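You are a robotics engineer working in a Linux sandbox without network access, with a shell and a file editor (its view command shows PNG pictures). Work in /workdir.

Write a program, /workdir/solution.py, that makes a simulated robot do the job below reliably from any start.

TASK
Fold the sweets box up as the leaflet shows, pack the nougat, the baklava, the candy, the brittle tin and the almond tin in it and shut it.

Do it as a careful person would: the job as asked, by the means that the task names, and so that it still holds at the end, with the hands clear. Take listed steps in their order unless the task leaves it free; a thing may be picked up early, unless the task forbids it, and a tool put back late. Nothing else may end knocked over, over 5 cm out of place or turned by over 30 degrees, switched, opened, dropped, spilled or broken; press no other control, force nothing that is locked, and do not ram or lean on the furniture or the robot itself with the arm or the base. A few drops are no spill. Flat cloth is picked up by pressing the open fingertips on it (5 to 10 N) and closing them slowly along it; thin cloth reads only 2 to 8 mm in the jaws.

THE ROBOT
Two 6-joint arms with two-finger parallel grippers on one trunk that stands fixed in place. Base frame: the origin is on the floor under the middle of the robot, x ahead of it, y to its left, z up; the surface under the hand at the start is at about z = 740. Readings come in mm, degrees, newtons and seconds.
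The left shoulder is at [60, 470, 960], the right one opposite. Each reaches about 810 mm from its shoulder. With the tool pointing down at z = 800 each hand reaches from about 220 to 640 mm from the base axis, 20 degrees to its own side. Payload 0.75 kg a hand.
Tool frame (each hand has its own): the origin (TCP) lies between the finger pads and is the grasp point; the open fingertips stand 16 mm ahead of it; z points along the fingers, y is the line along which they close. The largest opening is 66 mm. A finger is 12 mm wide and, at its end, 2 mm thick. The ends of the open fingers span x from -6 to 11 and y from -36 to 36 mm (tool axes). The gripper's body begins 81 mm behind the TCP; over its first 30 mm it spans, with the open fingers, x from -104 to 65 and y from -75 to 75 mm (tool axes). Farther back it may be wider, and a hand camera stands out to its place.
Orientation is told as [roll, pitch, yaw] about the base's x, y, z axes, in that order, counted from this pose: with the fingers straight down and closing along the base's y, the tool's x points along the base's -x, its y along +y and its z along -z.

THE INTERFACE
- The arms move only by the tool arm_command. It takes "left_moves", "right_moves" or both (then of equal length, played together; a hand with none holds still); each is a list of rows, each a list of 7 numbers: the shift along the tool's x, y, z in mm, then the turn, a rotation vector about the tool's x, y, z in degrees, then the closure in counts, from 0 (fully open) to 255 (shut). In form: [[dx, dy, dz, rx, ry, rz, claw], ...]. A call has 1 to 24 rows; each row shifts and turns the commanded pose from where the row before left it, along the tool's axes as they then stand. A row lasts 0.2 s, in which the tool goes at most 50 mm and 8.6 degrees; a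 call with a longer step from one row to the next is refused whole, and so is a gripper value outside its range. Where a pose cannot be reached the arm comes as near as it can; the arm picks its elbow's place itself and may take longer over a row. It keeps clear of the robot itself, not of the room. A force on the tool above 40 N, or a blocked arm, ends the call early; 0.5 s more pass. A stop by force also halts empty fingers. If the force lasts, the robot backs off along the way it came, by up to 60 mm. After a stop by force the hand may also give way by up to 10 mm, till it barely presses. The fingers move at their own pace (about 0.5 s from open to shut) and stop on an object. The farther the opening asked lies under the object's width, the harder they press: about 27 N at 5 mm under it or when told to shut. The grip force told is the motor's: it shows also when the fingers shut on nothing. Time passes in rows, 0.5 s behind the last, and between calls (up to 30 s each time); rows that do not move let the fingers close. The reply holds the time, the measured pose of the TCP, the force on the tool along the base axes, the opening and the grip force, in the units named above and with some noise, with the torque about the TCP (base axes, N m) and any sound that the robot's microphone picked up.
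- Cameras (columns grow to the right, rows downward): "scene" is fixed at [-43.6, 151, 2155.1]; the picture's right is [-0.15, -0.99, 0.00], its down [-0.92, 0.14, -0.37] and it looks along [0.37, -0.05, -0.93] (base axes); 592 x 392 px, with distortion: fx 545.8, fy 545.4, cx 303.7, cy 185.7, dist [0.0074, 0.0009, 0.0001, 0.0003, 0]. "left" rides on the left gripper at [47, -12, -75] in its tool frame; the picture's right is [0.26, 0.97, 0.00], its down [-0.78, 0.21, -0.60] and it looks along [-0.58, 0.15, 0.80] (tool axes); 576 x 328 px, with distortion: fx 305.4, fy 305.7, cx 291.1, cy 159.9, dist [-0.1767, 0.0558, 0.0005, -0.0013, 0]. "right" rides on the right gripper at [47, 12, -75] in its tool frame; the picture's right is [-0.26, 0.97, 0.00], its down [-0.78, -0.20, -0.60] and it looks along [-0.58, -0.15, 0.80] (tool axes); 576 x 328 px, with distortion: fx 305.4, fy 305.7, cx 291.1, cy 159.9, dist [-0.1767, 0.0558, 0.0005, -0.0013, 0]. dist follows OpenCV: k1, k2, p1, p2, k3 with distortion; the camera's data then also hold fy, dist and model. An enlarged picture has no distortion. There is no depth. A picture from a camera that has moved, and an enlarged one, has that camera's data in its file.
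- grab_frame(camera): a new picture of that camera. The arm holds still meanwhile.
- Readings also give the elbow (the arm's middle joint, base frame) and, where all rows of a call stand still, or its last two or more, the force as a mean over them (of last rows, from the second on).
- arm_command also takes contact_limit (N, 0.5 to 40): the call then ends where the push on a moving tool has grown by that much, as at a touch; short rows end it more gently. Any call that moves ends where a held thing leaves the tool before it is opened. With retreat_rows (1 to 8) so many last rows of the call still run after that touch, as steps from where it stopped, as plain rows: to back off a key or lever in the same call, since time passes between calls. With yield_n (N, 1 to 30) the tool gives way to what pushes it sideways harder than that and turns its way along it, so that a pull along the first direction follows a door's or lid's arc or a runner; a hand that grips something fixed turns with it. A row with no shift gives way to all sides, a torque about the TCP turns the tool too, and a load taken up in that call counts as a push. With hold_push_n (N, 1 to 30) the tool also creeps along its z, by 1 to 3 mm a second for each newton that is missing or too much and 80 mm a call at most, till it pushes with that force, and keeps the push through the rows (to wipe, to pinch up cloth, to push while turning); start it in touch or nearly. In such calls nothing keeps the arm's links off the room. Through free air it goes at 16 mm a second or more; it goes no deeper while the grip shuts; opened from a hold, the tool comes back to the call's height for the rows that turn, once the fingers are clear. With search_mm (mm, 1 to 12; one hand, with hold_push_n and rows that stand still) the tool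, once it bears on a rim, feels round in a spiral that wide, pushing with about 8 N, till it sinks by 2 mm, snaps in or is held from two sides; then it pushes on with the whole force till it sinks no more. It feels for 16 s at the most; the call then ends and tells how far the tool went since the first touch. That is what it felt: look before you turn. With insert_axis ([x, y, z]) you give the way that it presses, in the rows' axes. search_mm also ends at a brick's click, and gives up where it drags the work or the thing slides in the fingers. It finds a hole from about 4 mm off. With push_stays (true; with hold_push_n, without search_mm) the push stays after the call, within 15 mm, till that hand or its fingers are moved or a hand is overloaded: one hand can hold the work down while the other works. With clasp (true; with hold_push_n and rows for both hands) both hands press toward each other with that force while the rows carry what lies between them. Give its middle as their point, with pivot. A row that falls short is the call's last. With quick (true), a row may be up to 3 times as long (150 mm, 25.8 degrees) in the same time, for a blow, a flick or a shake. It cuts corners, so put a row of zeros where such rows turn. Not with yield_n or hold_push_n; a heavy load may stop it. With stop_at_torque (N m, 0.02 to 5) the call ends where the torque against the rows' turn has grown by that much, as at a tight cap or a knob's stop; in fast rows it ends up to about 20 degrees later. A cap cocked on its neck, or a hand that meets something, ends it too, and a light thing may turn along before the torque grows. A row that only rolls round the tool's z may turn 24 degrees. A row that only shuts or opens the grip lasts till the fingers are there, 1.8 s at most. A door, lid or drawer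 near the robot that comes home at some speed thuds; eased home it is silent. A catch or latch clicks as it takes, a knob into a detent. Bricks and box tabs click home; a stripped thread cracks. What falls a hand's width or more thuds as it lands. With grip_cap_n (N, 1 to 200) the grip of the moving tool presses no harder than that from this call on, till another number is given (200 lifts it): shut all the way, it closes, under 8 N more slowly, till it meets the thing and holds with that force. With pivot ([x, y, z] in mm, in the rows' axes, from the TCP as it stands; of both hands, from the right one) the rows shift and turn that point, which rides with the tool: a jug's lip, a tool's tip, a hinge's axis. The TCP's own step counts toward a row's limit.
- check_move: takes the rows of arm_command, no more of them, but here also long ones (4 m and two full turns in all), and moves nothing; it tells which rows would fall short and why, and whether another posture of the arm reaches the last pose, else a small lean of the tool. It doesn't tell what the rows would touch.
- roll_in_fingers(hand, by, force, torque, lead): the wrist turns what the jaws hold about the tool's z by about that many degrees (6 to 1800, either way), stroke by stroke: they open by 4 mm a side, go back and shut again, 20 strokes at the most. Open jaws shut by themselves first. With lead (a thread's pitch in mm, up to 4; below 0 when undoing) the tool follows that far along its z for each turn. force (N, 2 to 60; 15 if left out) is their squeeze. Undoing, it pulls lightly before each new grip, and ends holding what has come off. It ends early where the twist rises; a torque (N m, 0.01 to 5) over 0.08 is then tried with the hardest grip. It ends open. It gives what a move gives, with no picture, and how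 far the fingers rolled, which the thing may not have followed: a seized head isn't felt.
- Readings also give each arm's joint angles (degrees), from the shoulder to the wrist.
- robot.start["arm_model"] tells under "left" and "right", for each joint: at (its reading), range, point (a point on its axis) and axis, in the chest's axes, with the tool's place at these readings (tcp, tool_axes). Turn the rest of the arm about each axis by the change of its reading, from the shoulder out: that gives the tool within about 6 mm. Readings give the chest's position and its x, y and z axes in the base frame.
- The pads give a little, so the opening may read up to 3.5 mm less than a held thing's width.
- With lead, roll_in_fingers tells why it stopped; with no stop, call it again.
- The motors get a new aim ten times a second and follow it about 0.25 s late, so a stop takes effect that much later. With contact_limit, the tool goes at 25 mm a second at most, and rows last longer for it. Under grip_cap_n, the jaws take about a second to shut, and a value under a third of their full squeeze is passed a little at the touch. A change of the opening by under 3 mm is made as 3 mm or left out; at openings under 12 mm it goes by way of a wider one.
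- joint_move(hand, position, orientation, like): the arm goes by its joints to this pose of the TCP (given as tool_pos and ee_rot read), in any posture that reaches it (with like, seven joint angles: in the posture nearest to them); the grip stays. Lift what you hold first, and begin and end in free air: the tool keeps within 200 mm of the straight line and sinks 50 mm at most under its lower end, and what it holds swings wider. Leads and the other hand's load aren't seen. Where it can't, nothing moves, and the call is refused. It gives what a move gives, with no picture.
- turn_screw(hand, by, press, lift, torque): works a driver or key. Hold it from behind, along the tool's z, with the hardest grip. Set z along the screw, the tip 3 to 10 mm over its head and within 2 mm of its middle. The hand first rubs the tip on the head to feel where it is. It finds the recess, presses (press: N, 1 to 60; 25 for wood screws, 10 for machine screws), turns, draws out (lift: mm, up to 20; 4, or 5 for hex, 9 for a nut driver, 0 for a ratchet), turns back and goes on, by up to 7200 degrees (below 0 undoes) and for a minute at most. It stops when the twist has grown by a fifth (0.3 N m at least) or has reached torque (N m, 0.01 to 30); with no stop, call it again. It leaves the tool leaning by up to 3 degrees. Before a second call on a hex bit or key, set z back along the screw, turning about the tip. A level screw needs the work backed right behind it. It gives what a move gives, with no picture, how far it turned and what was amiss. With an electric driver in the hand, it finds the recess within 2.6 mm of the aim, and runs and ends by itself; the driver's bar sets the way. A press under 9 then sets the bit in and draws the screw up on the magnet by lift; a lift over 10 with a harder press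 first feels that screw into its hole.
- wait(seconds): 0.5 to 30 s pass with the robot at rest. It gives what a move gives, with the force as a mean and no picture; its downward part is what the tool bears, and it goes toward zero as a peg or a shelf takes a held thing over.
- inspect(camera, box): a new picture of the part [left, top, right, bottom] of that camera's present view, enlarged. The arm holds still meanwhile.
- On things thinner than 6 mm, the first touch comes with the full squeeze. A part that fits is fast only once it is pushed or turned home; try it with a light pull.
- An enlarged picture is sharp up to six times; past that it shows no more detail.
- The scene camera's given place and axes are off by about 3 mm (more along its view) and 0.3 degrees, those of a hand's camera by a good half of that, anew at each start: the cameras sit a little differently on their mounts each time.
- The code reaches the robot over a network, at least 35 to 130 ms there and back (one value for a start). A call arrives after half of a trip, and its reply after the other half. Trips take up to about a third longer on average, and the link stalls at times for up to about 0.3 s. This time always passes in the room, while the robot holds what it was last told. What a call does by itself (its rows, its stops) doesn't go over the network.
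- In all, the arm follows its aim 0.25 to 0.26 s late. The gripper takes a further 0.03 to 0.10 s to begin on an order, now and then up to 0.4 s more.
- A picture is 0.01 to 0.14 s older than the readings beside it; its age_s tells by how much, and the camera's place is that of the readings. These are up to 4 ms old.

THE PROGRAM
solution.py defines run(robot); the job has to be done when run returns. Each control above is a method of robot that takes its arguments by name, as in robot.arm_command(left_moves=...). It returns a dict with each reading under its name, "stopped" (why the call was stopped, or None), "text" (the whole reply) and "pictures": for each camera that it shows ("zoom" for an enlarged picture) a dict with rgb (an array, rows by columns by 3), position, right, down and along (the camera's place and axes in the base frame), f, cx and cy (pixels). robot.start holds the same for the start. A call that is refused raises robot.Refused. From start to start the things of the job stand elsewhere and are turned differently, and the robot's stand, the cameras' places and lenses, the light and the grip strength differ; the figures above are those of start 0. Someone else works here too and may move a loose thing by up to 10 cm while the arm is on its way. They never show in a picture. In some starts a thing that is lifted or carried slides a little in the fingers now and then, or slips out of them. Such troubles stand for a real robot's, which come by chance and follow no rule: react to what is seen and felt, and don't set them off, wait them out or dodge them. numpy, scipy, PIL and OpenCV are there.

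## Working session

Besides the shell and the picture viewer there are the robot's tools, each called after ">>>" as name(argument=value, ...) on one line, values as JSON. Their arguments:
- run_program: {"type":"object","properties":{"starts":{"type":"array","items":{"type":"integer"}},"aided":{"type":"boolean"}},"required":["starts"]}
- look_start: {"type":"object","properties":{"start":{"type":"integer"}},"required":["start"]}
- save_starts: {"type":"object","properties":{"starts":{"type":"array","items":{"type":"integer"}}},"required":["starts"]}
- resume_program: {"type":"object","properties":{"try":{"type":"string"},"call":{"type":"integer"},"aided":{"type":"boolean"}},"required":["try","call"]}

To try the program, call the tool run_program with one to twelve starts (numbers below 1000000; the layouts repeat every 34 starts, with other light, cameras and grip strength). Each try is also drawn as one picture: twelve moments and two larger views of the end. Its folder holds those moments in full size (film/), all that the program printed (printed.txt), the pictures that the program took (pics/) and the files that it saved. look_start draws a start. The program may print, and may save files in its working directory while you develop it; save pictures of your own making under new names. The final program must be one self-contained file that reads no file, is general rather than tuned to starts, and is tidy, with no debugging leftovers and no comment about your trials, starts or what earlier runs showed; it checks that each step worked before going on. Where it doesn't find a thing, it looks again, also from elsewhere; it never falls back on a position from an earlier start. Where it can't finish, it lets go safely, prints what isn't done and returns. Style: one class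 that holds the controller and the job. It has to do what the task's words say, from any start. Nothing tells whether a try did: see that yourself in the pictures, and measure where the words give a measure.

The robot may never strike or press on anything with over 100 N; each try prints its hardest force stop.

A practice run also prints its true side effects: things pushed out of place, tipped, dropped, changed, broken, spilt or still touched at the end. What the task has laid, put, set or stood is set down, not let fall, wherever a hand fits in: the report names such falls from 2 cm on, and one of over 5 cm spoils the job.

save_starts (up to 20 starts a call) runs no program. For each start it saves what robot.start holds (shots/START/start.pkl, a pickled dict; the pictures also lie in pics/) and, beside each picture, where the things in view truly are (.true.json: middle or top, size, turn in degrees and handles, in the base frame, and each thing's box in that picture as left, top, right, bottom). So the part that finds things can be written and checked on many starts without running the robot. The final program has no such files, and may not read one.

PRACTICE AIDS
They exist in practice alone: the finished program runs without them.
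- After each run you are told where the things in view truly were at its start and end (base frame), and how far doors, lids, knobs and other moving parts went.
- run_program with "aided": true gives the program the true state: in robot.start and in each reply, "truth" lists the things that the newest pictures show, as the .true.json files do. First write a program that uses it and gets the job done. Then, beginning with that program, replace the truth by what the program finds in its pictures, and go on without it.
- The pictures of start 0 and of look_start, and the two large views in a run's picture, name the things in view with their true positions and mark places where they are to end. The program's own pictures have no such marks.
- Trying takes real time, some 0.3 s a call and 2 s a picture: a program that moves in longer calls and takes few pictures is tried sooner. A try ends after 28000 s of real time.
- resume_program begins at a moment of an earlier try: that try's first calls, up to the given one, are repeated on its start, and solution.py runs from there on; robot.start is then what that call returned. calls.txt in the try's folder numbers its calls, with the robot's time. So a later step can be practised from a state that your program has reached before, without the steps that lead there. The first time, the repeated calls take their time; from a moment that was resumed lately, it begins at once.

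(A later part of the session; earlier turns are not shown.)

>>> run_program(starts=[105,106,107,109,110,111,112,114,115,117], aided=true)

```text
start 105: the program ran to its end; ended at 1980 s after 1146 calls; force stops 0; side effects: none; picture: runs/068_start105/film.png
truly, at the start (base frame, mm): sweets box middle [423.0, -103.0, 741.0], turned 21.0 degrees; nougat middle [331.0, 434.0, 750.0], turned 170.0 degrees; sweets box inside top [422.0, -101.0, 743.0], turned 21.0 degrees; baklava middle [628.0, 374.0, 750.0], turned 176.0 degrees; candy middle [586.0, 287.0, 750.0], turned -53.0 degrees; brittle tin middle [580.0, -418.0, 750.0], turned 142.0 degrees; almond tin middle [492.0, -411.0, 750.0], turned 4.0 degrees; sweets box left side middle [321.0, -142.0, 741.0], turned to 0.0 degrees (shut 90.0, open 0.0); sweets box left back ear middle [282.0, -40.0, 741.0], turned to 0.0 degrees (shut 90.0, open 0.0); sweets box left front ear middle [360.0, -244.0, 741.0], turned to -0.0 degrees (shut 90.0, open 0.0); sweets box back wall middle [384.0, -1.0, 741.0], turned to -0.0 degrees (shut 90.0, open 0.0); sweets box front wall middle [462.0, -205.0, 741.0], turned to -0.0 degrees (shut 90.0, open 0.0); sweets box wall top middle [472.0, -231.0, 741.0], turned to -0.0 degrees (shut 90.0, open 0.0); sweets box inner wall middle [482.0, -258.0, 741.0], turned to -0.0 degrees (shut 90.0, open 0.0); sweets box left lid wing middle [253.0, 64.0, 741.0], turned to 0.0 degrees (shut 90.0, open 0.0); sweets box lid middle [347.0, 96.0, 741.0], turned to -0.0 degrees (shut 90.0, open 0.0)
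truly, at the end (base frame, mm): sweets box middle [389.0, -12.0, 741.0], turned -3.0 degrees; nougat middle [342.0, 19.0, 753.0], turned 88.0 degrees; sweets box inside top [389.0, -10.0, 743.0], turned -3.0 degrees; baklava middle [391.0, 17.0, 753.0], turned -93.0 degrees; candy middle [436.0, 13.0, 753.0], turned -94.0 degrees; brittle tin middle [355.0, -45.0, 753.0], turned -141.0 degrees; almond tin middle [416.0, -49.0, 753.0], turned 53.0 degrees; sweets box wall top middle [385.0, -92.0, 792.0], turned to 85.7 degrees (shut 90.0, open 0.0); sweets box front wall middle [385.0, -96.0, 767.0], turned to 89.4 degrees (shut 90.0, open 0.0); sweets box lid flap middle [385.0, -84.0, 772.0], turned to 87.5 degrees (shut 90.0, open 0.0); sweets box inner wall middle [385.0, -89.0, 767.0], turned to 93.5 degrees (shut 90.0, open 0.0); sweets box lid middle [389.0, -4.0, 792.0], turned to 92.1 degrees (shut 90.0, open 0.0); sweets box right lid wing middle [467.0, -12.0, 773.0], turned to 93.3 degrees (shut 90.0, open 0.0); sweets box right side middle [473.0, -16.0, 767.0], turned to 89.6 degrees (shut 90.0, open 0.0); sweets box back wall middle [393.0, 74.0, 767.0], turned to 87.4 degrees (shut 90.0, open 0.0); sweets box right back ear middle [449.0, 67.0, 767.0], turned to 89.4 degrees (shut 90.0, open 0.0)
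truly, parts that move: sweets box left side turns from 90 (shut) to 0 (open) degrees: 0 at the start, 0 to 141.4 on the way, 89.6 at the end; sweets box left back ear turns from 90 (shut) to 0 (open) degrees: 0 at the start, -14.2 to 142.1 on the way, 89.4 at the end; sweets box left front ear turns from 90 (shut) to 0 (open) degrees: -0 at the start, -14.2 to 143.2 on the way, 89.6 at the end; sweets box back wall turns from 90 (shut) to 0 (open) degrees: -0 at the start, -1 to 88.2 on the way, 87.4 at the end; sweets box front wall turns from 90 (shut) to 0 (open) degrees: -0 at the start, -0.2 to 91.7 on the way, 89.4 at the end; sweets box wall top turns from 90 (shut) to 0 (open) degrees: -0 at the start, -0.2 to 86.8 on the way, 85.7 at the end; sweets box inner wall turns from 90 (shut) to 0 (open) degrees: -0 at the start, -0.3 to 122.7 on the way, 93.5 at the end; sweets box left lid wing turns from 90 (shut) to 0 (open) degrees: 0 at the start, 0 to 152.3 on the way, 89.4 at the end

start 106: the program ran to its end; ended at 1799 s after 1022 calls; force stops 0; side effects: none; picture: runs/068_start106/film.png
truly, at the start (base frame, mm): sweets box middle [414.0, -98.0, 741.0], turned 27.0 degrees; nougat middle [386.0, 256.0, 750.0], turned -177.0 degrees; sweets box inside top [414.0, -96.0, 743.0], turned 27.0 degrees; baklava middle [591.0, 215.0, 750.0], turned 97.0 degrees; candy middle [352.0, 359.0, 750.0], turned -146.0 degrees; brittle tin middle [602.0, -431.0, 750.0], turned 141.0 degrees; almond tin middle [373.0, -366.0, 750.0], turned 87.0 degrees; sweets box lid middle [317.0, 92.0, 741.0], turned to -0.0 degrees (shut 90.0, open 0.0); sweets box left front ear middle [367.0, -245.0, 741.0], turned to -0.0 degrees (shut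 90.0, open 0.0); sweets box right lid wing middle [404.0, 140.0, 741.0], turned to 0.0 degrees (shut 90.0, open 0.0); sweets box left side middle [317.0, -147.0, 741.0], turned to 0.0 degrees (shut 90.0, open 0.0); sweets box lid flap middle [272.0, 181.0, 741.0], turned to 0.0 degrees (shut 90.0, open 0.0); sweets box front wall middle [464.0, -195.0, 741.0], turned to -0.0 degrees (shut 90.0, open 0.0); sweets box back wall middle [365.0, 0.0, 741.0], turned to -0.0 degrees (shut 90.0, open 0.0); sweets box wall top middle [477.0, -220.0, 741.0], turned to -0.0 degrees (shut 90.0, open 0.0); sweets box left lid wing middle [228.0, 50.0, 741.0], turned to 0.0 degrees (shut 90.0, open 0.0)
truly, at the end (base frame, mm): sweets box middle [394.0, -9.0, 741.0], turned 0.0 degrees; nougat middle [344.0, 18.0, 753.0], turned 90.0 degrees; sweets box inside top [394.0, -8.0, 743.0], turned 0.0 degrees; baklava middle [393.0, 17.0, 753.0], turned 90.0 degrees; candy middle [438.0, 18.0, 753.0], turned 89.0 degrees; brittle tin middle [363.0, -46.0, 753.0], turned -139.0 degrees; almond tin middle [423.0, -48.0, 753.0], turned 145.0 degrees; sweets box wall top middle [394.0, -90.0, 792.0], turned to 85.2 degrees (shut 90.0, open 0.0); sweets box front wall middle [394.0, -94.0, 767.0], turned to 89.4 degrees (shut 90.0, open 0.0); sweets box lid flap middle [394.0, -82.0, 772.0], turned to 87.3 degrees (shut 90.0, open 0.0); sweets box inner wall middle [394.0, -87.0, 767.0], turned to 94.0 degrees (shut 90.0, open 0.0); sweets box lid middle [394.0, -2.0, 792.0], turned to 92.3 degrees (shut 90.0, open 0.0); sweets box right lid wing middle [474.0, -5.0, 772.0], turned to 87.9 degrees (shut 90.0, open 0.0); sweets box right side middle [478.0, -9.0, 767.0], turned to 89.6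 degrees (shut 90.0, open 0.0); sweets box right back ear middle [450.0, 72.0, 767.0], turned to 89.4 degrees (shut 90.0, open 0.0); sweets box back wall middle [394.0, 76.0, 767.0], turned to 87.4 degrees (shut 90.0, open 0.0)
truly, parts that move: sweets box lid turns from 90 (shut) to 0 (open) degrees: -0 at the start, -0.7 to 93.6 on the way, 92.3 at the end; sweets box left front ear turns from 90 (shut) to 0 (open) degrees: -0 at the start, -18.3 to 142.7 on the way, 89.6 at the end; sweets box right lid wing turns from 90 (shut) to 0 (open) degrees: 0 at the start, 0 to 147.4 on the way, 87.9 at the end; sweets box left side turns from 90 (shut) to 0 (open) degrees: 0 at the start, 0 to 142.8 on the way, 89.6 at the end; sweets box lid flap turns from 90 (shut) to 0 (open) degrees: 0 at the start, 0 to 141.8 on the way, 87.3 at the end; sweets box front wall turns from 90 (shut) to 0 (open) degrees: -0 at the start, -0.2 to 90.6 on the way, 89.4 at the end; sweets box back wall turns from 90 (shut) to 0 (open) degrees: -0 at the start, -1.2 to 88.9 on the way, 87.4 at the end; sweets box wall top turns from 90 (shut) to 0 (open) degrees: -0 at the start, -0.7 to 85.7 on the way, 85.2 at the end

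start 107: the program ran to its end; ended at 1833 s after 1036 calls; force stops 0; side effects: none; picture: runs/068_start107/film.png
truly, at the start (base frame, mm): sweets box middle [478.0, 0.0, 741.0], turned 15.0 degrees; nougat middle [563.0, 474.0, 750.0], turned 143.0 degrees; sweets box inside top [477.0, 2.0, 743.0], turned 15.0 degrees; baklava middle [387.0, 409.0, 750.0], turned 61.0 degrees; candy middle [654.0, 238.0, 750.0], turned 67.0 degrees; brittle tin middle [634.0, -243.0, 750.0], turned 42.0 degrees; almond tin middle [565.0, -384.0, 750.0], turned 97.0 degrees; sweets box left front ear middle [401.0, -135.0, 741.0], turned to -0.0 degrees (shut 90.0, open 0.0); sweets box left side middle [372.0, -29.0, 741.0], turned to 0.0 degrees (shut 90.0, open 0.0); sweets box left lid wing middle [325.0, 183.0, 741.0], turned to 0.0 degrees (shut 90.0, open 0.0); sweets box front wall middle [506.0, -105.0, 741.0], turned to -0.0 degrees (shut 90.0, open 0.0); sweets box left back ear middle [344.0, 76.0, 741.0], turned to 0.0 degrees (shut 90.0, open 0.0); sweets box wall top middle [514.0, -133.0, 741.0], turned to -0.0 degrees (shut 90.0, open 0.0); sweets box lid middle [421.0, 206.0, 741.0], turned to 0.0 degrees (shut 90.0, open 0.0); sweets box inner wall middle [521.0, -160.0, 741.0], turned to -0.0 degrees (shut 90.0, open 0.0); sweets box back wall middle [449.0, 105.0, 741.0], turned to -0.0 degrees (shut 90.0, open 0.0)
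truly, at the end (base frame, mm): sweets box middle [396.0, -6.0, 741.0], turned 2.0 degrees; nougat middle [347.0, 18.0, 753.0], turned 92.0 degrees; sweets box inside top [396.0, -5.0, 743.0], turned 2.0 degrees; baklava middle [398.0, 20.0, 753.0], turned 92.0 degrees; candy middle [440.0, 21.0, 753.0], turned 91.0 degrees; brittle tin middle [364.0, -48.0, 753.0], turned 111.0 degrees; almond tin middle [428.0, -45.0, 753.0], turned -179.0 degrees; sweets box wall top middle [399.0, -87.0, 792.0], turned to 86.0 degrees (shut 90.0, open 0.0); sweets box front wall middle [399.0, -91.0, 767.0], turned to 89.4 degrees (shut 90.0, open 0.0); sweets box lid flap middle [398.0, -79.0, 773.0], turned to 87.8 degrees (shut 90.0, open 0.0); sweets box inner wall middle [398.0, -83.0, 767.0], turned to 93.1 degrees (shut 90.0, open 0.0); sweets box lid middle [396.0, 1.0, 793.0], turned to 91.8 degrees (shut 90.0, open 0.0); sweets box right lid wing middle [475.0, -1.0, 773.0], turned to 91.5 degrees (shut 90.0, open 0.0); sweets box right side middle [481.0, -4.0, 767.0], turned to 89.5 degrees (shut 90.0, open 0.0); sweets box right back ear middle [450.0, 76.0, 767.0], turned to 89.4 degrees (shut 90.0, open 0.0); sweets box back wall middle [394.0, 79.0, 767.0], turned to 87.4 degrees (shut 90.0, open 0.0)
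truly, parts that move: sweets box left front ear turns from 90 (shut) to 0 (open) degrees: -0 at the start, -22.2 to 141.5 on the way, 89.6 at the end; sweets box left side turns from 90 (shut) to 0 (open) degrees: 0 at the start, 0 to 144.1 on the way, 89.5 at the end; sweets box left lid wing turns from 90 (shut) to 0 (open) degrees: 0 at the start, 0 to 149.6 on the way, 88.8 at the end; sweets box front wall turns from 90 (shut) to 0 (open) degrees: -0 at the start, -0.2 to 91.1 on the way, 89.4 at the end; sweets box left back ear turns from 90 (shut) to 0 (open) degrees: 0 at the start, -22.2 to 142.8 on the way, 89.4 at the end; sweets box wall top turns from 90 (shut) to 0 (open) degrees: -0 at the start, -0.2 to 86 on the way, 86 at the end; sweets box lid turns from 90 (shut) to 0 (open) degrees: 0 at the start, -1 to 92.2 on the way, 91.8 at the end; sweets box inner wall turns from 90 (shut) to 0 (open) degrees: -0 at the start, -0 to 122.8 on the way, 93.1 at the end

start 109: the program ran to its end; ended at 1887 s after 1092 calls; force stops 0; side effects: none; picture: runs/068_start109/film.png
truly, at the start (base frame, mm): sweets box middle [457.0, -113.0, 741.0], turned 36.0 degrees; nougat middle [585.0, 304.0, 750.0], turned 9.0 degrees; sweets box inside top [456.0, -111.0, 743.0], turned 36.0 degrees; baklava middle [565.0, 401.0, 750.0], turned 62.0 degrees; candy middle [440.0, 248.0, 750.0], turned 5.0 degrees; brittle tin middle [571.0, -394.0, 750.0], turned -145.0 degrees; almond tin middle [340.0, -349.0, 750.0], turned -32.0 degrees; sweets box lid middle [331.0, 60.0, 741.0], turned to -0.0 degrees (shut 90.0, open 0.0); sweets box lid flap middle [272.0, 140.0, 741.0], turned to 0.0 degrees (shut 90.0, open 0.0); sweets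 box right lid wing middle [409.0, 121.0, 741.0], turned to 0.0 degrees (shut 90.0, open 0.0); sweets box left back ear middle [305.0, -89.0, 741.0], turned to 0.0 degrees (shut 90.0, open 0.0); sweets box left lid wing middle [249.0, 4.0, 741.0], turned to 0.0 degrees (shut 90.0, open 0.0); sweets box left side middle [369.0, -177.0, 741.0], turned to 0.0 degrees (shut 90.0, open 0.0); sweets box back wall middle [392.0, -24.0, 741.0], turned to -0.0 degrees (shut 90.0, open 0.0); sweets box right back ear middle [481.0, 40.0, 741.0], turned to 0.0 degrees (shut 90.0, open 0.0); sweets box left front ear middle [434.0, -266.0, 741.0], turned to -0.0 degrees (shut 90.0, open 0.0)
truly, at the end (base frame, mm): sweets box middle [392.0, -7.0, 741.0], turned 2.0 degrees; nougat middle [341.0, 16.0, 753.0], turned 90.0 degrees; sweets box inside top [392.0, -5.0, 743.0], turned 2.0 degrees; baklava middle [389.0, 19.0, 753.0], turned 92.0 degrees; candy middle [440.0, 21.0, 753.0], turned -88.0 degrees; brittle tin middle [361.0, -48.0, 753.0], turned -60.0 degrees; almond tin middle [421.0, -45.0, 753.0], turned 23.0 degrees; sweets box wall top middle [396.0, -88.0, 792.0], turned to 88.3 degrees (shut 90.0, open 0.0); sweets box right front ear middle [451.0, -85.0, 767.0], turned to 89.6 degrees (shut 90.0, open 0.0); sweets box front wall middle [396.0, -91.0, 767.0], turned to 89.4 degrees (shut 90.0, open 0.0); sweets box inner wall middle [396.0, -84.0, 767.0], turned to 90.9 degrees (shut 90.0, open 0.0); sweets box left front ear middle [341.0, -90.0, 767.0], turned to 89.6 degrees (shut 90.0, open 0.0); sweets box lid middle [392.0, -1.0, 789.0], turned to 92.8 degrees (shut 90.0, open 0.0); sweets box right side middle [477.0, -3.0, 767.0], turned to 89.5 degrees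 (shut 90.0, open 0.0); sweets box right lid wing middle [472.0, 0.0, 769.0], turned to 87.9 degrees (shut 90.0, open 0.0); sweets box right back ear middle [445.0, 76.0, 767.0], turned to 89.6 degrees (shut 90.0, open 0.0)
truly, parts that move: sweets box lid turns from 90 (shut) to 0 (open) degrees: -0 at the start, -1.5 to 92.8 on the way, 92.8 at the end; sweets box lid flap turns from 90 (shut) to 0 (open) degrees: 0 at the start, 0 to 132.6 on the way, 87.3 at the end; sweets box right lid wing turns from 90 (shut) to 0 (open) degrees: 0 at the start, 0 to 146.7 on the way, 87.9 at the end; sweets box left back ear turns from 90 (shut) to 0 (open) degrees: 0 at the start, -10.1 to 143.5 on the way, 89.6 at the end; sweets box left lid wing turns from 90 (shut) to 0 (open) degrees: 0 at the start, 0 to 147.1 on the way, 87.9 at the end; sweets box left side turns from 90 (shut) to 0 (open) degrees: 0 at the start, 0 to 139.5 on the way, 89.5 at the end; sweets box back wall turns from 90 (shut) to 0 (open) degrees: -0 at the start, -0.9 to 89.8 on the way, 89.6 at the end; sweets box right back ear turns from 90 (shut) to 0 (open) degrees: 0 at the start, -18.6 to 140 on the way, 89.6 at the end

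start 110: the program ran to its end; ended at 1908 s after 1075 calls; force stops 0; side effects: none; picture: runs/068_start110/film.png
truly, at the start (base frame, mm): sweets box middle [441.0, 46.0, 741.0], turned 28.0 degrees; nougat middle [506.0, 397.0, 750.0], turned -5.0 degrees; sweets box inside top [441.0, 47.0, 743.0], turned 28.0 degrees; baklava middle [548.0, 292.0, 750.0], turned 43.0 degrees; candy middle [632.0, 431.0, 750.0], turned -73.0 degrees; brittle tin middle [363.0, -302.0, 750.0], turned 104.0 degrees; almond tin middle [349.0, -422.0, 750.0], turned -95.0 degrees; sweets box left side middle [345.0, -5.0, 741.0], turned to 0.0 degrees (shut 90.0, open 0.0); sweets box left front ear middle [396.0, -102.0, 741.0], turned to -0.0 degrees (shut 90.0, open 0.0); sweets box left back ear middle [294.0, 91.0, 741.0], turned to 0.0 degrees (shut 90.0, open 0.0); sweets box front wall middle [492.0, -51.0, 741.0], turned to -0.0 degrees (shut 90.0, open 0.0); sweets box wall top middle [506.0, -76.0, 741.0], turned to -0.0 degrees (shut 90.0, open 0.0); sweets box back wall middle [390.0, 143.0, 741.0], turned to -0.0 degrees (shut 90.0, open 0.0); sweets box inner wall middle [519.0, -101.0, 741.0], turned to -0.0 degrees (shut 90.0, open 0.0); sweets box left lid wing middle [253.0, 191.0, 741.0], turned to 0.0 degrees (shut 90.0, open 0.0); sweets box lid middle [342.0, 235.0, 741.0], turned to -0.0 degrees (shut 90.0, open 0.0)
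truly, at the end (base frame, mm): sweets box middle [396.0, -12.0, 741.0], turned 0.0 degrees; nougat middle [344.0, 15.0, 753.0], turned 87.0 degrees; sweets box inside top [396.0, -10.0, 743.0], turned 0.0 degrees; baklava middle [394.0, 13.0, 753.0], turned 89.0 degrees; candy middle [443.0, 14.0, 753.0], turned -92.0 degrees; brittle tin middle [363.0, -50.0, 753.0], turned 159.0 degrees; almond tin middle [426.0, -49.0, 753.0], turned -27.0 degrees; sweets box wall top middle [395.0, -93.0, 792.0], turned to 86.1 degrees (shut 90.0, open 0.0); sweets box front wall middle [395.0, -97.0, 767.0], turned to 89.4 degrees (shut 90.0, open 0.0); sweets box lid flap middle [395.0, -85.0, 774.0], turned to 87.9 degrees (shut 90.0, open 0.0); sweets box inner wall middle [395.0, -89.0, 767.0], turned to 93.1 degrees (shut 90.0, open 0.0); sweets box lid middle [396.0, -5.0, 793.0], turned to 91.6 degrees (shut 90.0, open 0.0); sweets box right lid wing middle [476.0, -9.0, 774.0], turned to 88.7 degrees (shut 90.0, open 0.0); sweets box right side middle [480.0, -13.0, 767.0], turned to 89.5 degrees (shut 90.0, open 0.0); sweets box back wall middle [397.0, 73.0, 767.0], turned to 87.4 degrees (shut 90.0, open 0.0); sweets box right back ear middle [453.0, 68.0, 767.0], turned to 89.4 degrees (shut 90.0, open 0.0)
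truly, parts that move: sweets box left side turns from 90 (shut) to 0 (open) degrees: 0 at the start, 0 to 142.5 on the way, 89.5 at the end; sweets box left front ear turns from 90 (shut) to 0 (open) degrees: -0 at the start, -17.7 to 141.4 on the way, 89.6 at the end; sweets box left back ear turns from 90 (shut) to 0 (open) degrees: 0 at the start, -17.7 to 143.2 on the way, 89.4 at the end; sweets box front wall turns from 90 (shut) to 0 (open) degrees: -0 at the start, -1 to 90.9 on the way, 89.4 at the end; sweets box wall top turns from 90 (shut) to 0 (open) degrees: -0 at the start, -2.5 to 87.1 on the way, 86.1 at the end; sweets box back wall turns from 90 (shut) to 0 (open) degrees: -0 at the start, -1 to 90.5 on the way, 87.4 at the end; sweets box inner wall turns from 90 (shut) to 0 (open) degrees: -0 at the start, -0 to 122.9 on the way, 93.1 at the end; sweets box left lid wing turns from 90 (shut) to 0 (open) degrees: 0 at the start, 0 to 154.6 on the way, 89.1 at the end

start 111: the program ran to its end; ended at 1989 s after 1128 calls; force stops 0; side effects: none; picture: runs/068_start111/film.png
truly, at the start (base frame, mm): sweets box middle [458.0, -49.0, 741.0], turned 24.0 degrees; nougat middle [297.0, 427.0, 750.0], turned -116.0 degrees; sweets box inside top [457.0, -47.0, 743.0], turned 24.0 degrees; baklava middle [289.0, 294.0, 750.0], turned -174.0 degrees; candy middle [552.0, 343.0, 750.0], turned 44.0 degrees; brittle tin middle [332.0, -477.0, 750.0], turned -177.0 degrees; almond tin middle [504.0, -327.0, 750.0], turned 84.0 degrees; sweets box left side middle [358.0, -93.0, 741.0], turned to 0.0 degrees (shut 90.0, open 0.0); sweets box left back ear middle [314.0, 6.0, 741.0], turned to 0.0 degrees (shut 90.0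, open 0.0); sweets box left front ear middle [403.0, -193.0, 741.0], turned to -0.0 degrees (shut 90.0, open 0.0); sweets box left lid wing middle [280.0, 109.0, 741.0], turned to 0.0 degrees (shut 90.0, open 0.0); sweets box lid middle [371.0, 146.0, 741.0], turned to 0.0 degrees (shut 90.0, open 0.0); sweets box back wall middle [413.0, 51.0, 741.0], turned to -0.0 degrees (shut 90.0, open 0.0); sweets box front wall middle [502.0, -149.0, 741.0], turned to -0.0 degrees (shut 90.0, open 0.0); sweets box lid flap middle [331.0, 237.0, 741.0], turned to 0.0 degrees (shut 90.0, open 0.0); sweets box wall top middle [514.0, -174.0, 741.0], turned to -0.0 degrees (shut 90.0, open 0.0)
truly, at the end (base frame, mm): sweets box middle [392.0, -13.0, 741.0], turned -2.0 degrees; nougat middle [343.0, 13.0, 753.0], turned -92.0 degrees; sweets box inside top [392.0, -11.0, 743.0], turned -2.0 degrees; baklava middle [390.0, 11.0, 753.0], turned 88.0 degrees; candy middle [433.0, 12.0, 753.0], turned 88.0 degrees; brittle tin middle [358.0, -49.0, 753.0], turned -95.0 degrees; almond tin middle [418.0, -51.0, 753.0], turned 129.0 degrees; sweets box wall top middle [389.0, -94.0, 792.0], turned to 87.7 degrees (shut 90.0, open 0.0); sweets box lid flap middle [390.0, -85.0, 782.0], turned to 89.8 degrees (shut 90.0, open 0.0); sweets box front wall middle [389.0, -97.0, 767.0], turned to 89.4 degrees (shut 90.0, open 0.0); sweets box inner wall middle [390.0, -90.0, 767.0], turned to 91.5 degrees (shut 90.0, open 0.0); sweets box lid middle [392.0, -5.0, 797.0], turned to 89.0 degrees (shut 90.0, open 0.0); sweets box right lid wing middle [472.0, -12.0, 778.0], turned to 87.8 degrees (shut 90.0, open 0.0); sweets box right side middle [476.0, -15.0, 767.0], turned to 89.5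 degrees (shut 90.0, open 0.0); sweets box back wall middle [394.0, 72.0, 767.0], turned to 87.2 degrees (shut 90.0, open 0.0); sweets box right back ear middle [450.0, 67.0, 767.0], turned to 89.4 degrees (shut 90.0, open 0.0)
truly, parts that move: sweets box left side turns from 90 (shut) to 0 (open) degrees: 0 at the start, 0 to 142 on the way, 89.5 at the end; sweets box left back ear turns from 90 (shut) to 0 (open) degrees: 0 at the start, -16.1 to 142.9 on the way, 89.4 at the end; sweets box left front ear turns from 90 (shut) to 0 (open) degrees: -0 at the start, -16.2 to 139.7 on the way, 89.6 at the end; sweets box left lid wing turns from 90 (shut) to 0 (open) degrees: 0 at the start, 0 to 152.1 on the way, 89.3 at the end; sweets box lid turns from 90 (shut) to 0 (open) degrees: 0 at the start, -0.7 to 92.2 on the way, 89 at the end; sweets box back wall turns from 90 (shut) to 0 (open) degrees: -0 at the start, -1.2 to 90.5 on the way, 87.2 at the end; sweets box front wall turns from 90 (shut) to 0 (open) degrees: -0 at the start, -0.2 to 90.5 on the way, 89.4 at the end; sweets box lid flap turns from 90 (shut) to 0 (open) degrees: 0 at the start, 0 to 139.9 on the way, 89.8 at the end

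start 112: the program ran to its end; ended at 1972 s after 1139 calls; force stops 1, the hardest at 40 N; side effects: none; picture: runs/068_start112/film.png
truly, at the start (base frame, mm): sweets box middle [433.0, -131.0, 741.0], turned 6.0 degrees; nougat middle [568.0, 225.0, 750.0], turned -166.0 degrees; sweets box inside top [433.0, -129.0, 743.0], turned 6.0 degrees; baklava middle [422.0, 321.0, 750.0], turned 78.0 degrees; candy middle [704.0, 298.0, 750.0], turned -155.0 degrees; brittle tin middle [615.0, -404.0, 750.0], turned 37.0 degrees; almond tin middle [630.0, -302.0, 750.0], turned 75.0 degrees; sweets box front wall middle [445.0, -240.0, 741.0], turned to -0.0 degrees (shut 90.0, open 0.0); sweets box wall top middle [448.0, -268.0, 741.0], turned to -0.0 degrees (shut 90.0, open 0.0); sweets box inner wall middle [451.0, -295.0, 741.0], turned to -0.0 degrees (shut 90.0, open 0.0); sweets box left front ear middle [337.0, -252.0, 741.0], turned to -0.0 degrees (shut 90.0, open 0.0); sweets box right front ear middle [554.0, -228.0, 741.0], turned to -0.0 degrees (shut 90.0, open 0.0); sweets box left side middle [324.0, -143.0, 741.0], turned to -0.0 degrees (shut 90.0, open 0.0); sweets box right side middle [541.0, -119.0, 741.0], turned to 0.0 degrees (shut 90.0, open 0.0); sweets box left lid wing middle [311.0, 73.0, 741.0], turned to 0.0 degrees (shut 90.0, open 0.0); sweets box back wall middle [421.0, -22.0, 741.0], turned to -0.0 degrees (shut 90.0, open 0.0)
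truly, at the end (base frame, mm): sweets box middle [391.0, 5.0, 741.0], turned 1.0 degrees; nougat middle [338.0, 30.0, 753.0], turned 87.0 degrees; sweets box inside top [391.0, 6.0, 743.0], turned 1.0 degrees; baklava middle [384.0, 16.0, 762.0], turned 77.0 degrees; candy middle [430.0, 41.0, 771.0], turned 96.0 degrees; brittle tin middle [615.0, -404.0, 750.0], turned 37.0 degrees; almond tin middle [630.0, -302.0, 750.0], turned 75.0 degrees; sweets box lid flap middle [387.0, 209.0, 913.0], turned to 80.5 degrees (shut 90.0, open 0.0); sweets box left lid wing middle [308.0, 161.0, 849.0], turned to 89.2 degrees (shut 90.0, open 0.0); sweets box lid middle [388.0, 176.0, 835.0], turned to 16.4 degrees (shut 90.0, open 0.0); sweets box right lid wing middle [467.0, 164.0, 849.0], turned to 92.4 degrees (shut 90.0, open 0.0); sweets box wall top middle [393.0, -76.0, 793.0], turned to 73.0 degrees (shut 90.0, open 0.0); sweets box inner wall middle [393.0, -73.0, 769.0], turned to 105.8 degrees (shut 90.0, open 0.0); sweets box front wall middle [393.0, -80.0, 767.0], turned to 89.7 degrees (shut 90.0, open 0.0); sweets box left side middle [307.0, 3.0, 767.0], turned to 88.5 degrees (shut 90.0, open 0.0); sweets box left back ear middle [333.0, 87.0, 767.0], turned to 84.2 degrees (shut 90.0, open 0.0)
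truly, parts that move: sweets box front wall turns from 90 (shut) to 0 (open) degrees: -0 at the start, -0.2 to 91.3 on the way, 89.7 at the end; sweets box wall top turns from 90 (shut) to 0 (open) degrees: -0 at the start, -0.2 to 80.7 on the way, 73 at the end; sweets box inner wall turns from 90 (shut) to 0 (open) degrees: -0 at the start, -0 to 122.8 on the way, 105.8 at the end; sweets box left front ear turns from 90 (shut) to 0 (open) degrees: -0 at the start, -16.2 to 139.5 on the way, 89.6 at the end; sweets box right front ear turns from 90 (shut) to 0 (open) degrees: -0 at the start, -14.4 to 140.1 on the way, 89.6 at the end; sweets box left side turns from 90 (shut) to 0 (open) degrees: -0 at the start, -0 to 142 on the way, 88.5 at the end; sweets box right side turns from 90 (shut) to 0 (open) degrees: 0 at the start, 0 to 141.5 on the way, 88.6 at the end; sweets box left lid wing turns from 90 (shut) to 0 (open) degrees: 0 at the start, 0 to 160.9 on the way, 89.2 at the end

start 114: the program ran to its end; ended at 1966 s after 1107 calls; force stops 0; side effects: none; picture: runs/068_start114/film.png
truly, at the start (base frame, mm): sweets box middle [352.0, -75.0, 741.0], turned 7.0 degrees; nougat middle [471.0, 313.0, 750.0], turned 66.0 degrees; sweets box inside top [352.0, -74.0, 743.0], turned 7.0 degrees; baklava middle [548.0, 388.0, 750.0], turned -70.0 degrees; candy middle [339.0, 408.0, 750.0], turned -136.0 degrees; brittle tin middle [543.0, -276.0, 750.0], turned 5.0 degrees; almond tin middle [243.0, -345.0, 750.0], turned 63.0 degrees; sweets box front wall middle [366.0, -184.0, 741.0], turned to -0.0 degrees (shut 90.0, open 0.0); sweets box left side middle [244.0, -89.0, 741.0], turned to 0.0 degrees (shut 90.0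, open 0.0); sweets box wall top middle [369.0, -212.0, 741.0], turned to -0.0 degrees (shut 90.0, open 0.0); sweets box left front ear middle [258.0, -198.0, 741.0], turned to -0.0 degrees (shut 90.0, open 0.0); sweets box right side middle [461.0, -62.0, 741.0], turned to 0.0 degrees (shut 90.0, open 0.0); sweets box back wall middle [339.0, 33.0, 741.0], turned to -0.0 degrees (shut 90.0, open 0.0); sweets box inner wall middle [373.0, -240.0, 741.0], turned to -0.0 degrees (shut 90.0, open 0.0); sweets box right front ear middle [474.0, -171.0, 741.0], turned to -0.0 degrees (shut 90.0, open 0.0); sweets box left back ear middle [231.0, 19.0, 741.0], turned to 0.0 degrees (shut 90.0, open 0.0)
truly, at the end (base frame, mm): sweets box middle [398.0, -8.0, 741.0], turned 2.0 degrees; nougat middle [347.0, 18.0, 753.0], turned -88.0 degrees; sweets box inside top [398.0, -6.0, 743.0], turned 2.0 degrees; baklava middle [396.0, 19.0, 753.0], turned -89.0 degrees; candy middle [443.0, 20.0, 753.0], turned 92.0 degrees; brittle tin middle [367.0, -48.0, 753.0], turned 75.0 degrees; almond tin middle [429.0, -48.0, 753.0], turned 8.0 degrees; sweets box wall top middle [401.0, -89.0, 792.0], turned to 81.7 degrees (shut 90.0, open 0.0); sweets box front wall middle [401.0, -92.0, 767.0], turned to 89.5 degrees (shut 90.0, open 0.0); sweets box lid flap middle [401.0, -81.0, 772.0], turned to 87.5 degrees (shut 90.0, open 0.0); sweets box inner wall middle [401.0, -85.0, 768.0], turned to 97.4 degrees (shut 90.0, open 0.0); sweets box lid middle [398.0, -1.0, 792.0], turned to 92.2 degrees (shut 90.0, open 0.0); sweets box right lid wing middle [477.0, -1.0, 773.0], turned to 90.8 degrees (shut 90.0, open 0.0); sweets box right side middle [482.0, -5.0, 767.0], turned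 to 89.5 degrees (shut 90.0, open 0.0); sweets box right back ear middle [451.0, 75.0, 767.0], turned to 89.4 degrees (shut 90.0, open 0.0); sweets box back wall middle [395.0, 77.0, 767.0], turned to 87.4 degrees (shut 90.0, open 0.0)
truly, parts that move: sweets box front wall turns from 90 (shut) to 0 (open) degrees: -0 at the start, -0.2 to 91.3 on the way, 89.5 at the end; sweets box left side turns from 90 (shut) to 0 (open) degrees: 0 at the start, 0 to 140.8 on the way, 89.5 at the end; sweets box wall top turns from 90 (shut) to 0 (open) degrees: -0 at the start, -0.3 to 81.9 on the way, 81.7 at the end; sweets box left front ear turns from 90 (shut) to 0 (open) degrees: -0 at the start, -13 to 137.1 on the way, 89.6 at the end; sweets box right side turns from 90 (shut) to 0 (open) degrees: 0 at the start, 0 to 141.4 on the way, 89.5 at the end; sweets box back wall turns from 90 (shut) to 0 (open) degrees: -0 at the start, -1.5 to 90.4 on the way, 87.4 at the end; sweets box inner wall turns from 90 (shut) to 0 (open) degrees: -0 at the start, -0.1 to 123.2 on the way, 97.4 at the end; sweets box right front ear turns from 90 (shut) to 0 (open) degrees: -0 at the start, -14.1 to 142.1 on the way, 89.6 at the end

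start 115: the program ran to its end; ended at 1942 s after 1145 calls; force stops 0; side effects: none; picture: runs/068_start115/film.png
truly, at the start (base frame, mm): sweets box middle [439.0, -18.0, 741.0], turned 34.0 degrees; nougat middle [393.0, 342.0, 750.0], turned 157.0 degrees; sweets box inside top [438.0, -16.0, 743.0], turned 34.0 degrees; baklava middle [500.0, 255.0, 750.0], turned 99.0 degrees; candy middle [601.0, 288.0, 750.0], turned 5.0 degrees; brittle tin middle [344.0, -522.0, 750.0], turned -15.0 degrees; almond tin middle [459.0, -278.0, 750.0], turned -2.0 degrees; sweets box left side middle [348.0, -78.0, 741.0], turned to 0.0 degrees (shut 90.0, open 0.0); sweets box left front ear middle [410.0, -170.0, 741.0], turned to -0.0 degrees (shut 90.0, open 0.0); sweets box left back ear middle [288.0, 12.0, 741.0], turned to 0.0 degrees (shut 90.0, open 0.0); sweets box front wall middle [500.0, -108.0, 741.0], turned to -0.0 degrees (shut 90.0, open 0.0); sweets box wall top middle [516.0, -132.0, 741.0], turned to -0.0 degrees (shut 90.0, open 0.0); sweets box inner wall middle [531.0, -155.0, 741.0], turned to -0.0 degrees (shut 90.0, open 0.0); sweets box back wall middle [378.0, 73.0, 741.0], turned to -0.0 degrees (shut 90.0, open 0.0); sweets box left lid wing middle [236.0, 107.0, 741.0], turned to 0.0 degrees (shut 90.0, open 0.0); sweets box right side middle [530.0, 43.0, 741.0], turned to 0.0 degrees (shut 90.0, open 0.0)
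truly, at the end (base frame, mm): sweets box middle [398.0, -16.0, 741.0], turned -1.0 degrees; nougat middle [347.0, 8.0, 753.0], turned 89.0 degrees; sweets box inside top [398.0, -14.0, 743.0], turned -1.0 degrees; baklava middle [397.0, 11.0, 753.0], turned 89.0 degrees; candy middle [443.0, 10.0, 753.0], turned 89.0 degrees; brittle tin middle [364.0, -54.0, 753.0], turned 82.0 degrees; almond tin middle [427.0, -54.0, 753.0], turned 53.0 degrees; sweets box wall top middle [397.0, -97.0, 792.0], turned to 88.7 degrees (shut 90.0, open 0.0); sweets box front wall middle [397.0, -100.0, 767.0], turned to 89.4 degrees (shut 90.0, open 0.0); sweets box inner wall middle [397.0, -93.0, 767.0], turned to 90.5 degrees (shut 90.0, open 0.0); sweets box lid flap middle [397.0, -89.0, 770.0], turned to 86.9 degrees (shut 90.0, open 0.0); sweets box lid middle [398.0, -9.0, 791.0], turned to 92.8 degrees (shut 90.0, open 0.0); sweets box right lid wing middle [478.0, -13.0, 772.0], turned to 88.1 degrees (shut 90.0, open 0.0); sweets box right side middle [482.0, -17.0, 767.0], turned to 89.7 degrees (shut 90.0, open 0.0); sweets box back wall middle [399.0, 69.0, 767.0], turned to 87.5 degrees (shut 90.0, open 0.0); sweets box right back ear middle [455.0, 64.0, 767.0], turned to 89.4 degrees (shut 90.0, open 0.0)
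truly, parts that move: sweets box left side turns from 90 (shut) to 0 (open) degrees: 0 at the start, 0 to 143.5 on the way, 89.7 at the end; sweets box left front ear turns from 90 (shut) to 0 (open) degrees: -0 at the start, -20.5 to 137.9 on the way, 89.6 at the end; sweets box left back ear turns from 90 (shut) to 0 (open) degrees: 0 at the start, -20.5 to 140.9 on the way, 89.4 at the end; sweets box front wall turns from 90 (shut) to 0 (open) degrees: -0 at the start, -0.2 to 90.8 on the way, 89.4 at the end; sweets box wall top turns from 90 (shut) to 0 (open) degrees: -0 at the start, -0.2 to 90 on the way, 88.7 at the end; sweets box inner wall turns from 90 (shut) to 0 (open) degrees: -0 at the start, -0 to 123 on the way, 90.5 at the end; sweets box back wall turns from 90 (shut) to 0 (open) degrees: -0 at the start, -1.4 to 88.7 on the way, 87.5 at the end; sweets box left lid wing turns from 90 (shut) to 0 (open) degrees: 0 at the start, 0 to 151.9 on the way, 89.1 at the end

start 117: the program ran to its end; ended at 1832 s after 1109 calls; force stops 0; side effects: none; picture: runs/068_start117/film.png
truly, at the start (base frame, mm): sweets box middle [330.0, 66.0, 741.0], turned -176.0 degrees; nougat middle [249.0, 535.0, 750.0], turned 32.0 degrees; sweets box inside top [330.0, 64.0, 743.0], turned -176.0 degrees; baklava middle [474.0, 350.0, 750.0], turned 75.0 degrees; candy middle [452.0, 498.0, 750.0], turned 109.0 degrees; brittle tin middle [483.0, -276.0, 750.0], turned -161.0 degrees; almond tin middle [250.0, -345.0, 750.0], turned 168.0 degrees; sweets box inner wall middle [317.0, 231.0, 741.0], turned to 0.0 degrees (shut 90.0, open 0.0); sweets box right back ear middle [229.0, -51.0, 741.0], turned to 0.0 degrees (shut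 90.0, open 0.0); sweets box back wall middle [338.0, -43.0, 741.0], turned to -0.0 degrees (shut 90.0, open 0.0); sweets box wall top middle [319.0, 203.0, 741.0], turned to -0.0 degrees (shut 90.0, open 0.0); sweets box left front ear middle [430.0, 184.0, 741.0], turned to -0.0 degrees (shut 90.0, open 0.0); sweets box right lid wing middle [248.0, -158.0, 741.0], turned to 0.0 degrees (shut 90.0, open 0.0); sweets box lid middle [346.0, -147.0, 741.0], turned to 0.0 degrees (shut 90.0, open 0.0); sweets box front wall middle [322.0, 175.0, 741.0], turned to -0.0 degrees (shut 90.0, open 0.0); sweets box right side middle [221.0, 58.0, 741.0], turned to 0.0 degrees (shut 90.0, open 0.0)
truly, at the end (base frame, mm): sweets box middle [389.0, 16.0, 741.0], turned -180.0 degrees; nougat middle [437.0, 39.0, 753.0], turned -90.0 degrees; sweets box inside top [389.0, 15.0, 743.0], turned -180.0 degrees; baklava middle [387.0, 40.0, 753.0], turned 90.0 degrees; candy middle [342.0, 38.0, 753.0], turned 91.0 degrees; brittle tin middle [419.0, -24.0, 753.0], turned -100.0 degrees; almond tin middle [356.0, -25.0, 753.0], turned 41.0 degrees; sweets box wall top middle [388.0, 98.0, 792.0], turned to 88.2 degrees (shut 90.0, open 0.0); sweets box left front ear middle [443.0, 98.0, 767.0], turned to 89.6 degrees (shut 90.0, open 0.0); sweets box front wall middle [388.0, 101.0, 767.0], turned to 89.4 degrees (shut 90.0, open 0.0); sweets box inner wall middle [388.0, 94.0, 767.0], turned to 90.9 degrees (shut 90.0, open 0.0); sweets box right front ear middle [334.0, 97.0, 767.0], turned to 89.6 degrees (shut 90.0, open 0.0); sweets box lid middle [389.0, 9.0, 795.0], turned to 90.0 degrees (shut 90.0, open 0.0); sweets box left lid wing middle [468.0, 13.0, 776.0], turned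 to 89.6 degrees (shut 90.0, open 0.0); sweets box left side middle [473.0, 17.0, 767.0], turned to 89.5 degrees (shut 90.0, open 0.0); sweets box left back ear middle [445.0, -64.0, 767.0], turned to 89.4 degrees (shut 90.0, open 0.0)
truly, parts that move: sweets box inner wall turns from 90 (shut) to 0 (open) degrees: 0 at the start, -0.1 to 123.4 on the way, 90.9 at the end; sweets box right back ear turns from 90 (shut) to 0 (open) degrees: 0 at the start, -18 to 142 on the way, 89.4 at the end; sweets box back wall turns from 90 (shut) to 0 (open) degrees: -0 at the start, -0.9 to 89.6 on the way, 87.4 at the end; sweets box wall top turns from 90 (shut) to 0 (open) degrees: -0 at the start, -0.6 to 89.6 on the way, 88.2 at the end; sweets box left front ear turns from 90 (shut) to 0 (open) degrees: -0 at the start, -14.5 to 138.9 on the way, 89.6 at the end; sweets box right lid wing turns from 90 (shut) to 0 (open) degrees: 0 at the start, 0 to 153.7 on the way, 88.7 at the end; sweets box lid turns from 90 (shut) to 0 (open) degrees: 0 at the start, -0.6 to 93.1 on the way, 90 at the end; sweets box front wall turns from 90 (shut) to 0 (open) degrees: -0 at the start, -0.2 to 91 on the way, 89.4 at the end
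```

```bash
cd /workdir; grep -n "MARK step5" runs/068_start112/o.txt; sed -n '/MARK step5/,$p' runs/068_start112/o.txt | grep -v "share" | cut -c1-200 | head -90
```

```text
185:MARK step5 call 837 t 1440.3 real 2460
MARK step5 call 837 t 1440.3 real 2460
tow (array([  0., -25.,   3.]), array([ 0.,  0., -1.]))
841 dragged tip [-17.4  54.    3.7] e [ 3.3 -2.1  0.7] F [-0.7 -9.1 13.1] w 39.7 | 400 -6 741 1.0  inner=105.8 front=89.7 rim=73.0 side-=88.5 fear-=89.6 fear+=89.6 side+=88.6 bear-=83.8 bear+=84.5
851 SEE [396.   -8.3   1.1] err [-3.2 -3.5 -0.1] rim=80(73) inner=99(106) lid=7(17) flap=84(80)
854 SWEET nougat  [549.7 301.1  89.4] 0.8 true [551.0, 304.0, 750.0, 89.0, 0]
transfer nougat 16.3 [ 0.  0. -1.] [ 0.  0. -1.]
857 SWEET nougat  [550.1 301.4  89.5] 0.8 true [551.0, 304.0, 750.0, 89.0, 0]
863 grip 5.5 tip [160.6 306.7   7.6] e [ 0.7 -0.1  0.6] F [0.7 0.1 2.3] w 54.7 | 399 -5 741 1.0  wing+=92.4 lid=16.7 flap=79.9 bear+=84.4 back=36.3 rim=73.0 fear+=89.6 front=89.7 inner=105.8
868 SWEET nougat 29.0 [348.1  18.7  92.2] 1.2 true [348.0, 21.0, 777.0, 91.0, 0]
871 set tip [-46.9  24.9  11.1] e [1.7 0.8 1.1] F [ 1.  -1.1  0. ] w 54.7 | 399 -5 741 1.0  side-=88.5 bear-=83.8 back=36.3 fear-=89.6 inner=105.8 bear+=84.4 rim=73.0 front=89.7 side+=88.6
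876 SWEET nougat  [348.4  15.9  90.4] 1.0 true [350.0, 20.0, 753.0, 90.0, 0]
885 SEE [396.2  -7.8   1.1] err [-3.  -2.9 -0. ] rim=80(73) inner=99(106) lid=10(17) side-=85(88) bear-=88(84) wing-=87(89)
888 SWEET baklava  [423.1 351.2  88.4] 0.8 true [425.0, 354.0, 750.0, 88.0, 0]
transfer baklava 17.3 [ 0.  0. -1.] [ 0.  0. -1.]
891 SWEET baklava  [423.7 351.7  88.7] 0.9 true [425.0, 354.0, 750.0, 88.0, 0]
897 grip 8.3 tip [ 34.1 358.3   6.8] e [-0.2 -0.7 -0.2] F [ 1.6 -0.5  0.1] w 49.6 | 399 -5 741 1.0  lid=16.7 flap=79.9 wing+=92.4 wing-=89.3 back=36.3 rim=73.0 bear+=84.4 fear+=89.6 front=89.7
904 SWEET baklava 29.0 [396.6  20.   91.3] 0.7 true [397.0, 23.0, 780.0, 91.0, 0]
907 set tip [-1.9 24.2 11.1] e [-0.9  0.   1.1] F [ 1.8 -1.6 -0.9] w 49.3 | 399 -5 741 1.0  back=36.3 bear-=83.8 bear+=84.4 side-=88.5 side+=88.6 inner=105.8 rim=73.0 front=89.7 fear-=89.6
912 SWEET baklava  [393.8  16.7  90.9] 1.0 true [395.0, 20.0, 753.0, 91.0, 0]
921 SEE [396.3  -7.8   1.1] err [-3.  -2.9  0. ] rim=80(73) inner=99(106) back=37 lid=16(17) side-=85(88) bear-=88(84) wing-=86(89)
924 SWEET candy  [701.6 295.   24.5] 0.4 true [704.0, 298.0, 750.0, -155.0, 0]
transfer candy 6.0 [ 0.5 -0.5 -0.8] [ 0.6  0.  -0.8]
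927 SWEET candy  [704.  293.3  24.1] 1.0 true [704.0, 298.0, 750.0, -155.0, 0]
933 grip 7.4 tip [316.8 292.9  10.8] e [0.6 0.7 0.9] F [-3.9  1.5  1.2] w 63.4 | 399 -5 741 1.0  rim=73.0 wing+=92.4 fear+=89.6 front=89.7 inner=105.8 fear-=89.6 bear+=84.4 lid=16.7
940 SWEET candy 29.0 [441.1  20.   71. ] 1.1 true [441.0, 24.0, 777.0, -108.0, 0]
942 set tip [50.3 26.6 16.6] e [0.5 0.6 3.7] F [-0.9  2.3  0.1] w 63.0 | 399 -5 741 1.0  side+=88.6 bear+=84.4 back=36.3 fear+=89.6 inner=105.8 bear-=83.8 rim=73.0 front=89.7 side-=88.5
947 SWEET candy  [397.3  20.   75.1] 3.2 true [402.0, 25.0, 774.0, -106.0, 0]
950 SWEET candy  [410.   13.1  73.5] 3.5 true [402.0, 25.0, 774.0, -106.0, 0]
959 SEE [395.9  -7.9   1. ] err [-3.3 -3.2 -0.2] rim=80(73) inner=99(106) side-=85(88) bear-=88(84)
962 SWEET candy  [402.5  17.3  73.9] 3.3 true [402.0, 25.0, 774.0, -106.0, 0]
transfer candy 9.9 [ 0.1 -0.  -1. ] [ 0.1  0.  -1. ]
965 SWEET candy  [410.4  21.9  74.9] 5.7 true [402.0, 25.0, 774.0, -106.0, 0]
Trouble: the candy is not where it was
976 SEE [396.   -7.9   1.1] err [-3.2 -3.1 -0. ] rim=80(73) inner=99(106) side-=85(88) bear-=88(84) wing-=84(89)
979 SWEET candy  [403.8  11.   73.5] 3.7 true [402.0, 25.0, 774.0, -106.0, 0]
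982 SWEET candy  [400.2  19.8  75.5] 3.2 true [402.0, 25.0, 774.0, -106.0, 0]
transfer candy 5.5 [ 0.1 -0.  -1. ] [ 0.1  0.  -1. ]
985 SWEET candy  [412.9  25.1  74.1] 4.8 true [402.0, 24.0, 774.0, -106.0, 1]
991 grip 7.1 tip [ 7.1 20.1 24.3] e [ 1.5 -7.4 13.7] F [-0.  -1.9 15. ] w 59.8 | 405 -13 741 1.0  back=36.3 bear-=83.8 bear+=84.4 side-=88.5 side+=88.6 inner=105.8 rim=73.0 front=89.7 fear-=89.6
Trouble: the candy slipped out
1003 SEE [401.1 -15.6   0.9] err [-3.8 -2.8  0.1] rim=80(73) inner=99(106) side-=85(88) wing-=85(89)
tow (array([  0., -25.,   3.]), array([ 0.,  0., -1.]))
1007 dragged tip [ -4.3 -10.2  14. ] e [ 9.6 -1.  11. ] F [  0.7 -10.5  21.4] w 39.4 | 403 -1 741 1.0  inner=105.8 front=89.7 rim=73.0 fear-=89.6 side-=88.5 fear+=89.6 side+=88.6 bear-=83.8 bear+=84.4
1017 SEE [399.5  -4.    0.6] err [-3.3 -3.1 -0.2] rim=80(73) inner=99(106) side-=85(88) bear-=88(84) wing-=85(89)
1020 SWEET candy  [401.9  38.3   2. ] 2.6 true [408.0, 45.0, 771.0, 70.0, 90]
1023 SWEET candy  [415.6  33.8   0.8] 2.1 true [408.0, 45.0, 771.0, 88.0, 90]
transfer candy 5.6 [-0.  -0.1 -1. ] [ 0.1  0.  -1. ]
1026 SWEET candy  [400.4  25.3 184.5] 3.6 true [408.0, 45.0, 771.0, 88.0, 90]
Trouble: the candy is not where it was
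1037 SEE [397.1  -7.1   2.3] err [-2.7 -3.3 -0.1] rim=80(73) inner=99(106) back=39(39) side-=84(88) bear-=88(84) wing-=81(89)
1040 SWEET candy  [415.9  34.2  -0. ] 2.3 true [408.0, 45.0, 771.0, 88.0, 90]
transfer candy 11.2 [-0.  -0.1 -1. ] [ 0.1  0.  -1. ]
1043 SWEET candy  [408.6  25.1   0.4] 3.6 true [408.0, 45.0, 771.0, 88.0, 90]
1050 grip 7.9 tip [19.1 36.2 13.5] e [-1.3 -3.5  2.8] F [-2.2  1.4  4.7] w 35.5 | 408 -5 741 3.0  bear+=85.0 back=38.4 bear-=84.2 side+=88.6 side-=88.5 inner=105.8 rim=73.0 front=89.7 fear+=89.6
1057 SWEET candy 29.0 [452.9  28.8  91.1] 7.6 true [435.0, 25.0, 795.0, 39.0, 89]
1059 set tip [47.1 27.6 13.2] e [0.3 1.6 2.5] F [ 1.6 -1.3  0.6] w 35.5 | 408 -5 741 3.0  side+=88.6 bear+=85.0 back=38.4 bear-=84.2 fear+=89.6 inner=105.8 rim=73.0 front=89.7 side-=88.5
1064 SWEET candy  [443.4  10.7  99.7] 1.9 true [434.0, 26.0, 771.0, 96.0, 90]
1073 SEE [404.   -8.1   2.4] err [-3.7 -3.  -0.3] rim=80(73) inner=99(106) side-=83(88) bear-=88(84) wing-=88(89)
tow (array([  0., -25.,   3.]), array([ 0.,  0., -1.]))
1077 dragged tip [ -1.5 -17.5  24.2] e [15.1 -1.3 21.2] F [ 7.9 -2.7 20.5] w 38.7 | 411 0 741 3.0  inner=105.8 rim=73.0 front=89.7 fear-=89.6 side-=88.5 fear+=89.6 side+=88.6 bear-=84.2 bear+=85.0
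1087 SEE [408.3  -3.    2.6] err [-2.8 -2.9 -0. ] rim=80(73) inner=99(106) side-=93(88) bear-=80(84)
tow (array([ 20., -25.,   3.]), array([ 0.,  0., -1.]))
1091 dragged tip [ 11.8 -17.4  24.3] e [13.   3.7 21.3] F [ 9.4  2.6 20.2] w 38.7 | 406 7 741 3.0  inner=105.8 rim=73.0 front=89.7 fear+=89.6 side+=88.6 fear-=89.6 side-=88.5 bear+=85.0 back=37.8
1101 SEE [403.5   4.4   2.5] err [-2.6 -3.3 -0.1] rim=80(73) inner=99(106) side-=94(88) bear-=79(84)
tow (array([  0., -25.,   3.]), array([ 0.,  0., -1.]))
1105 dragged tip [-15.3 -30.2   3.7] e [ 1.4 -1.5  0.7] F [8.  3.7 9.6] w 39.0 | 392 5 741 1.0  inner=105.8 front=89.7 rim=73.0 fear-=89.6 fear+=89.6 side-=88.5 side+=88.6 bear-=84.2 bear+=84.9
1115 SEE [388.4   1.5   1.1] err [-2.8 -3.2 -0.1] rim=80(73) inner=99(106) side-=94(88) bear-=78(84) wing-=83(89)
1118 SWEET candy  [430.6  33.7 133.4] 2.2 true [430.0, 41.0, 771.0, 96.0, 90]
1121 SWEET candy  [422.6  33.5 138.1] 3.5 true [430.0, 41.0, 771.0, 96.0, 90]
transfer candy 15.1 [ 0.1  0.1 -1. ] [ 0.1  0.  -1. ]
1124 SWEET candy  [438.2  53.9  94.2] 4.5 true [430.0, 41.0, 771.0, 96.0, 90]
Trouble: the candy is not where it was
1135 SEE [388.7   1.4   1.2] err [-2.4 -3.3 -0.2] rim=80(73) inner=99(106) bear-=78(84) wing-=82(89)
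Traceback (most recent call last):
  File "solution.py", line 2068, in work
    step()
    ~~~~^^
  File "solution.py", line 2045, in pack
    self.put_in(name)
    ~~~~~~~~~~~^^^^^^
  File "solution.py", line 2040, in put_in
    raise Failed(f"the {name} is not in its place")
<run_path>.Failed: the candy is not in its place

Stopped, because the candy is not in its place. Not done: packing, shutting.
MARK end call 1139 t 1971.8 real 3338
```

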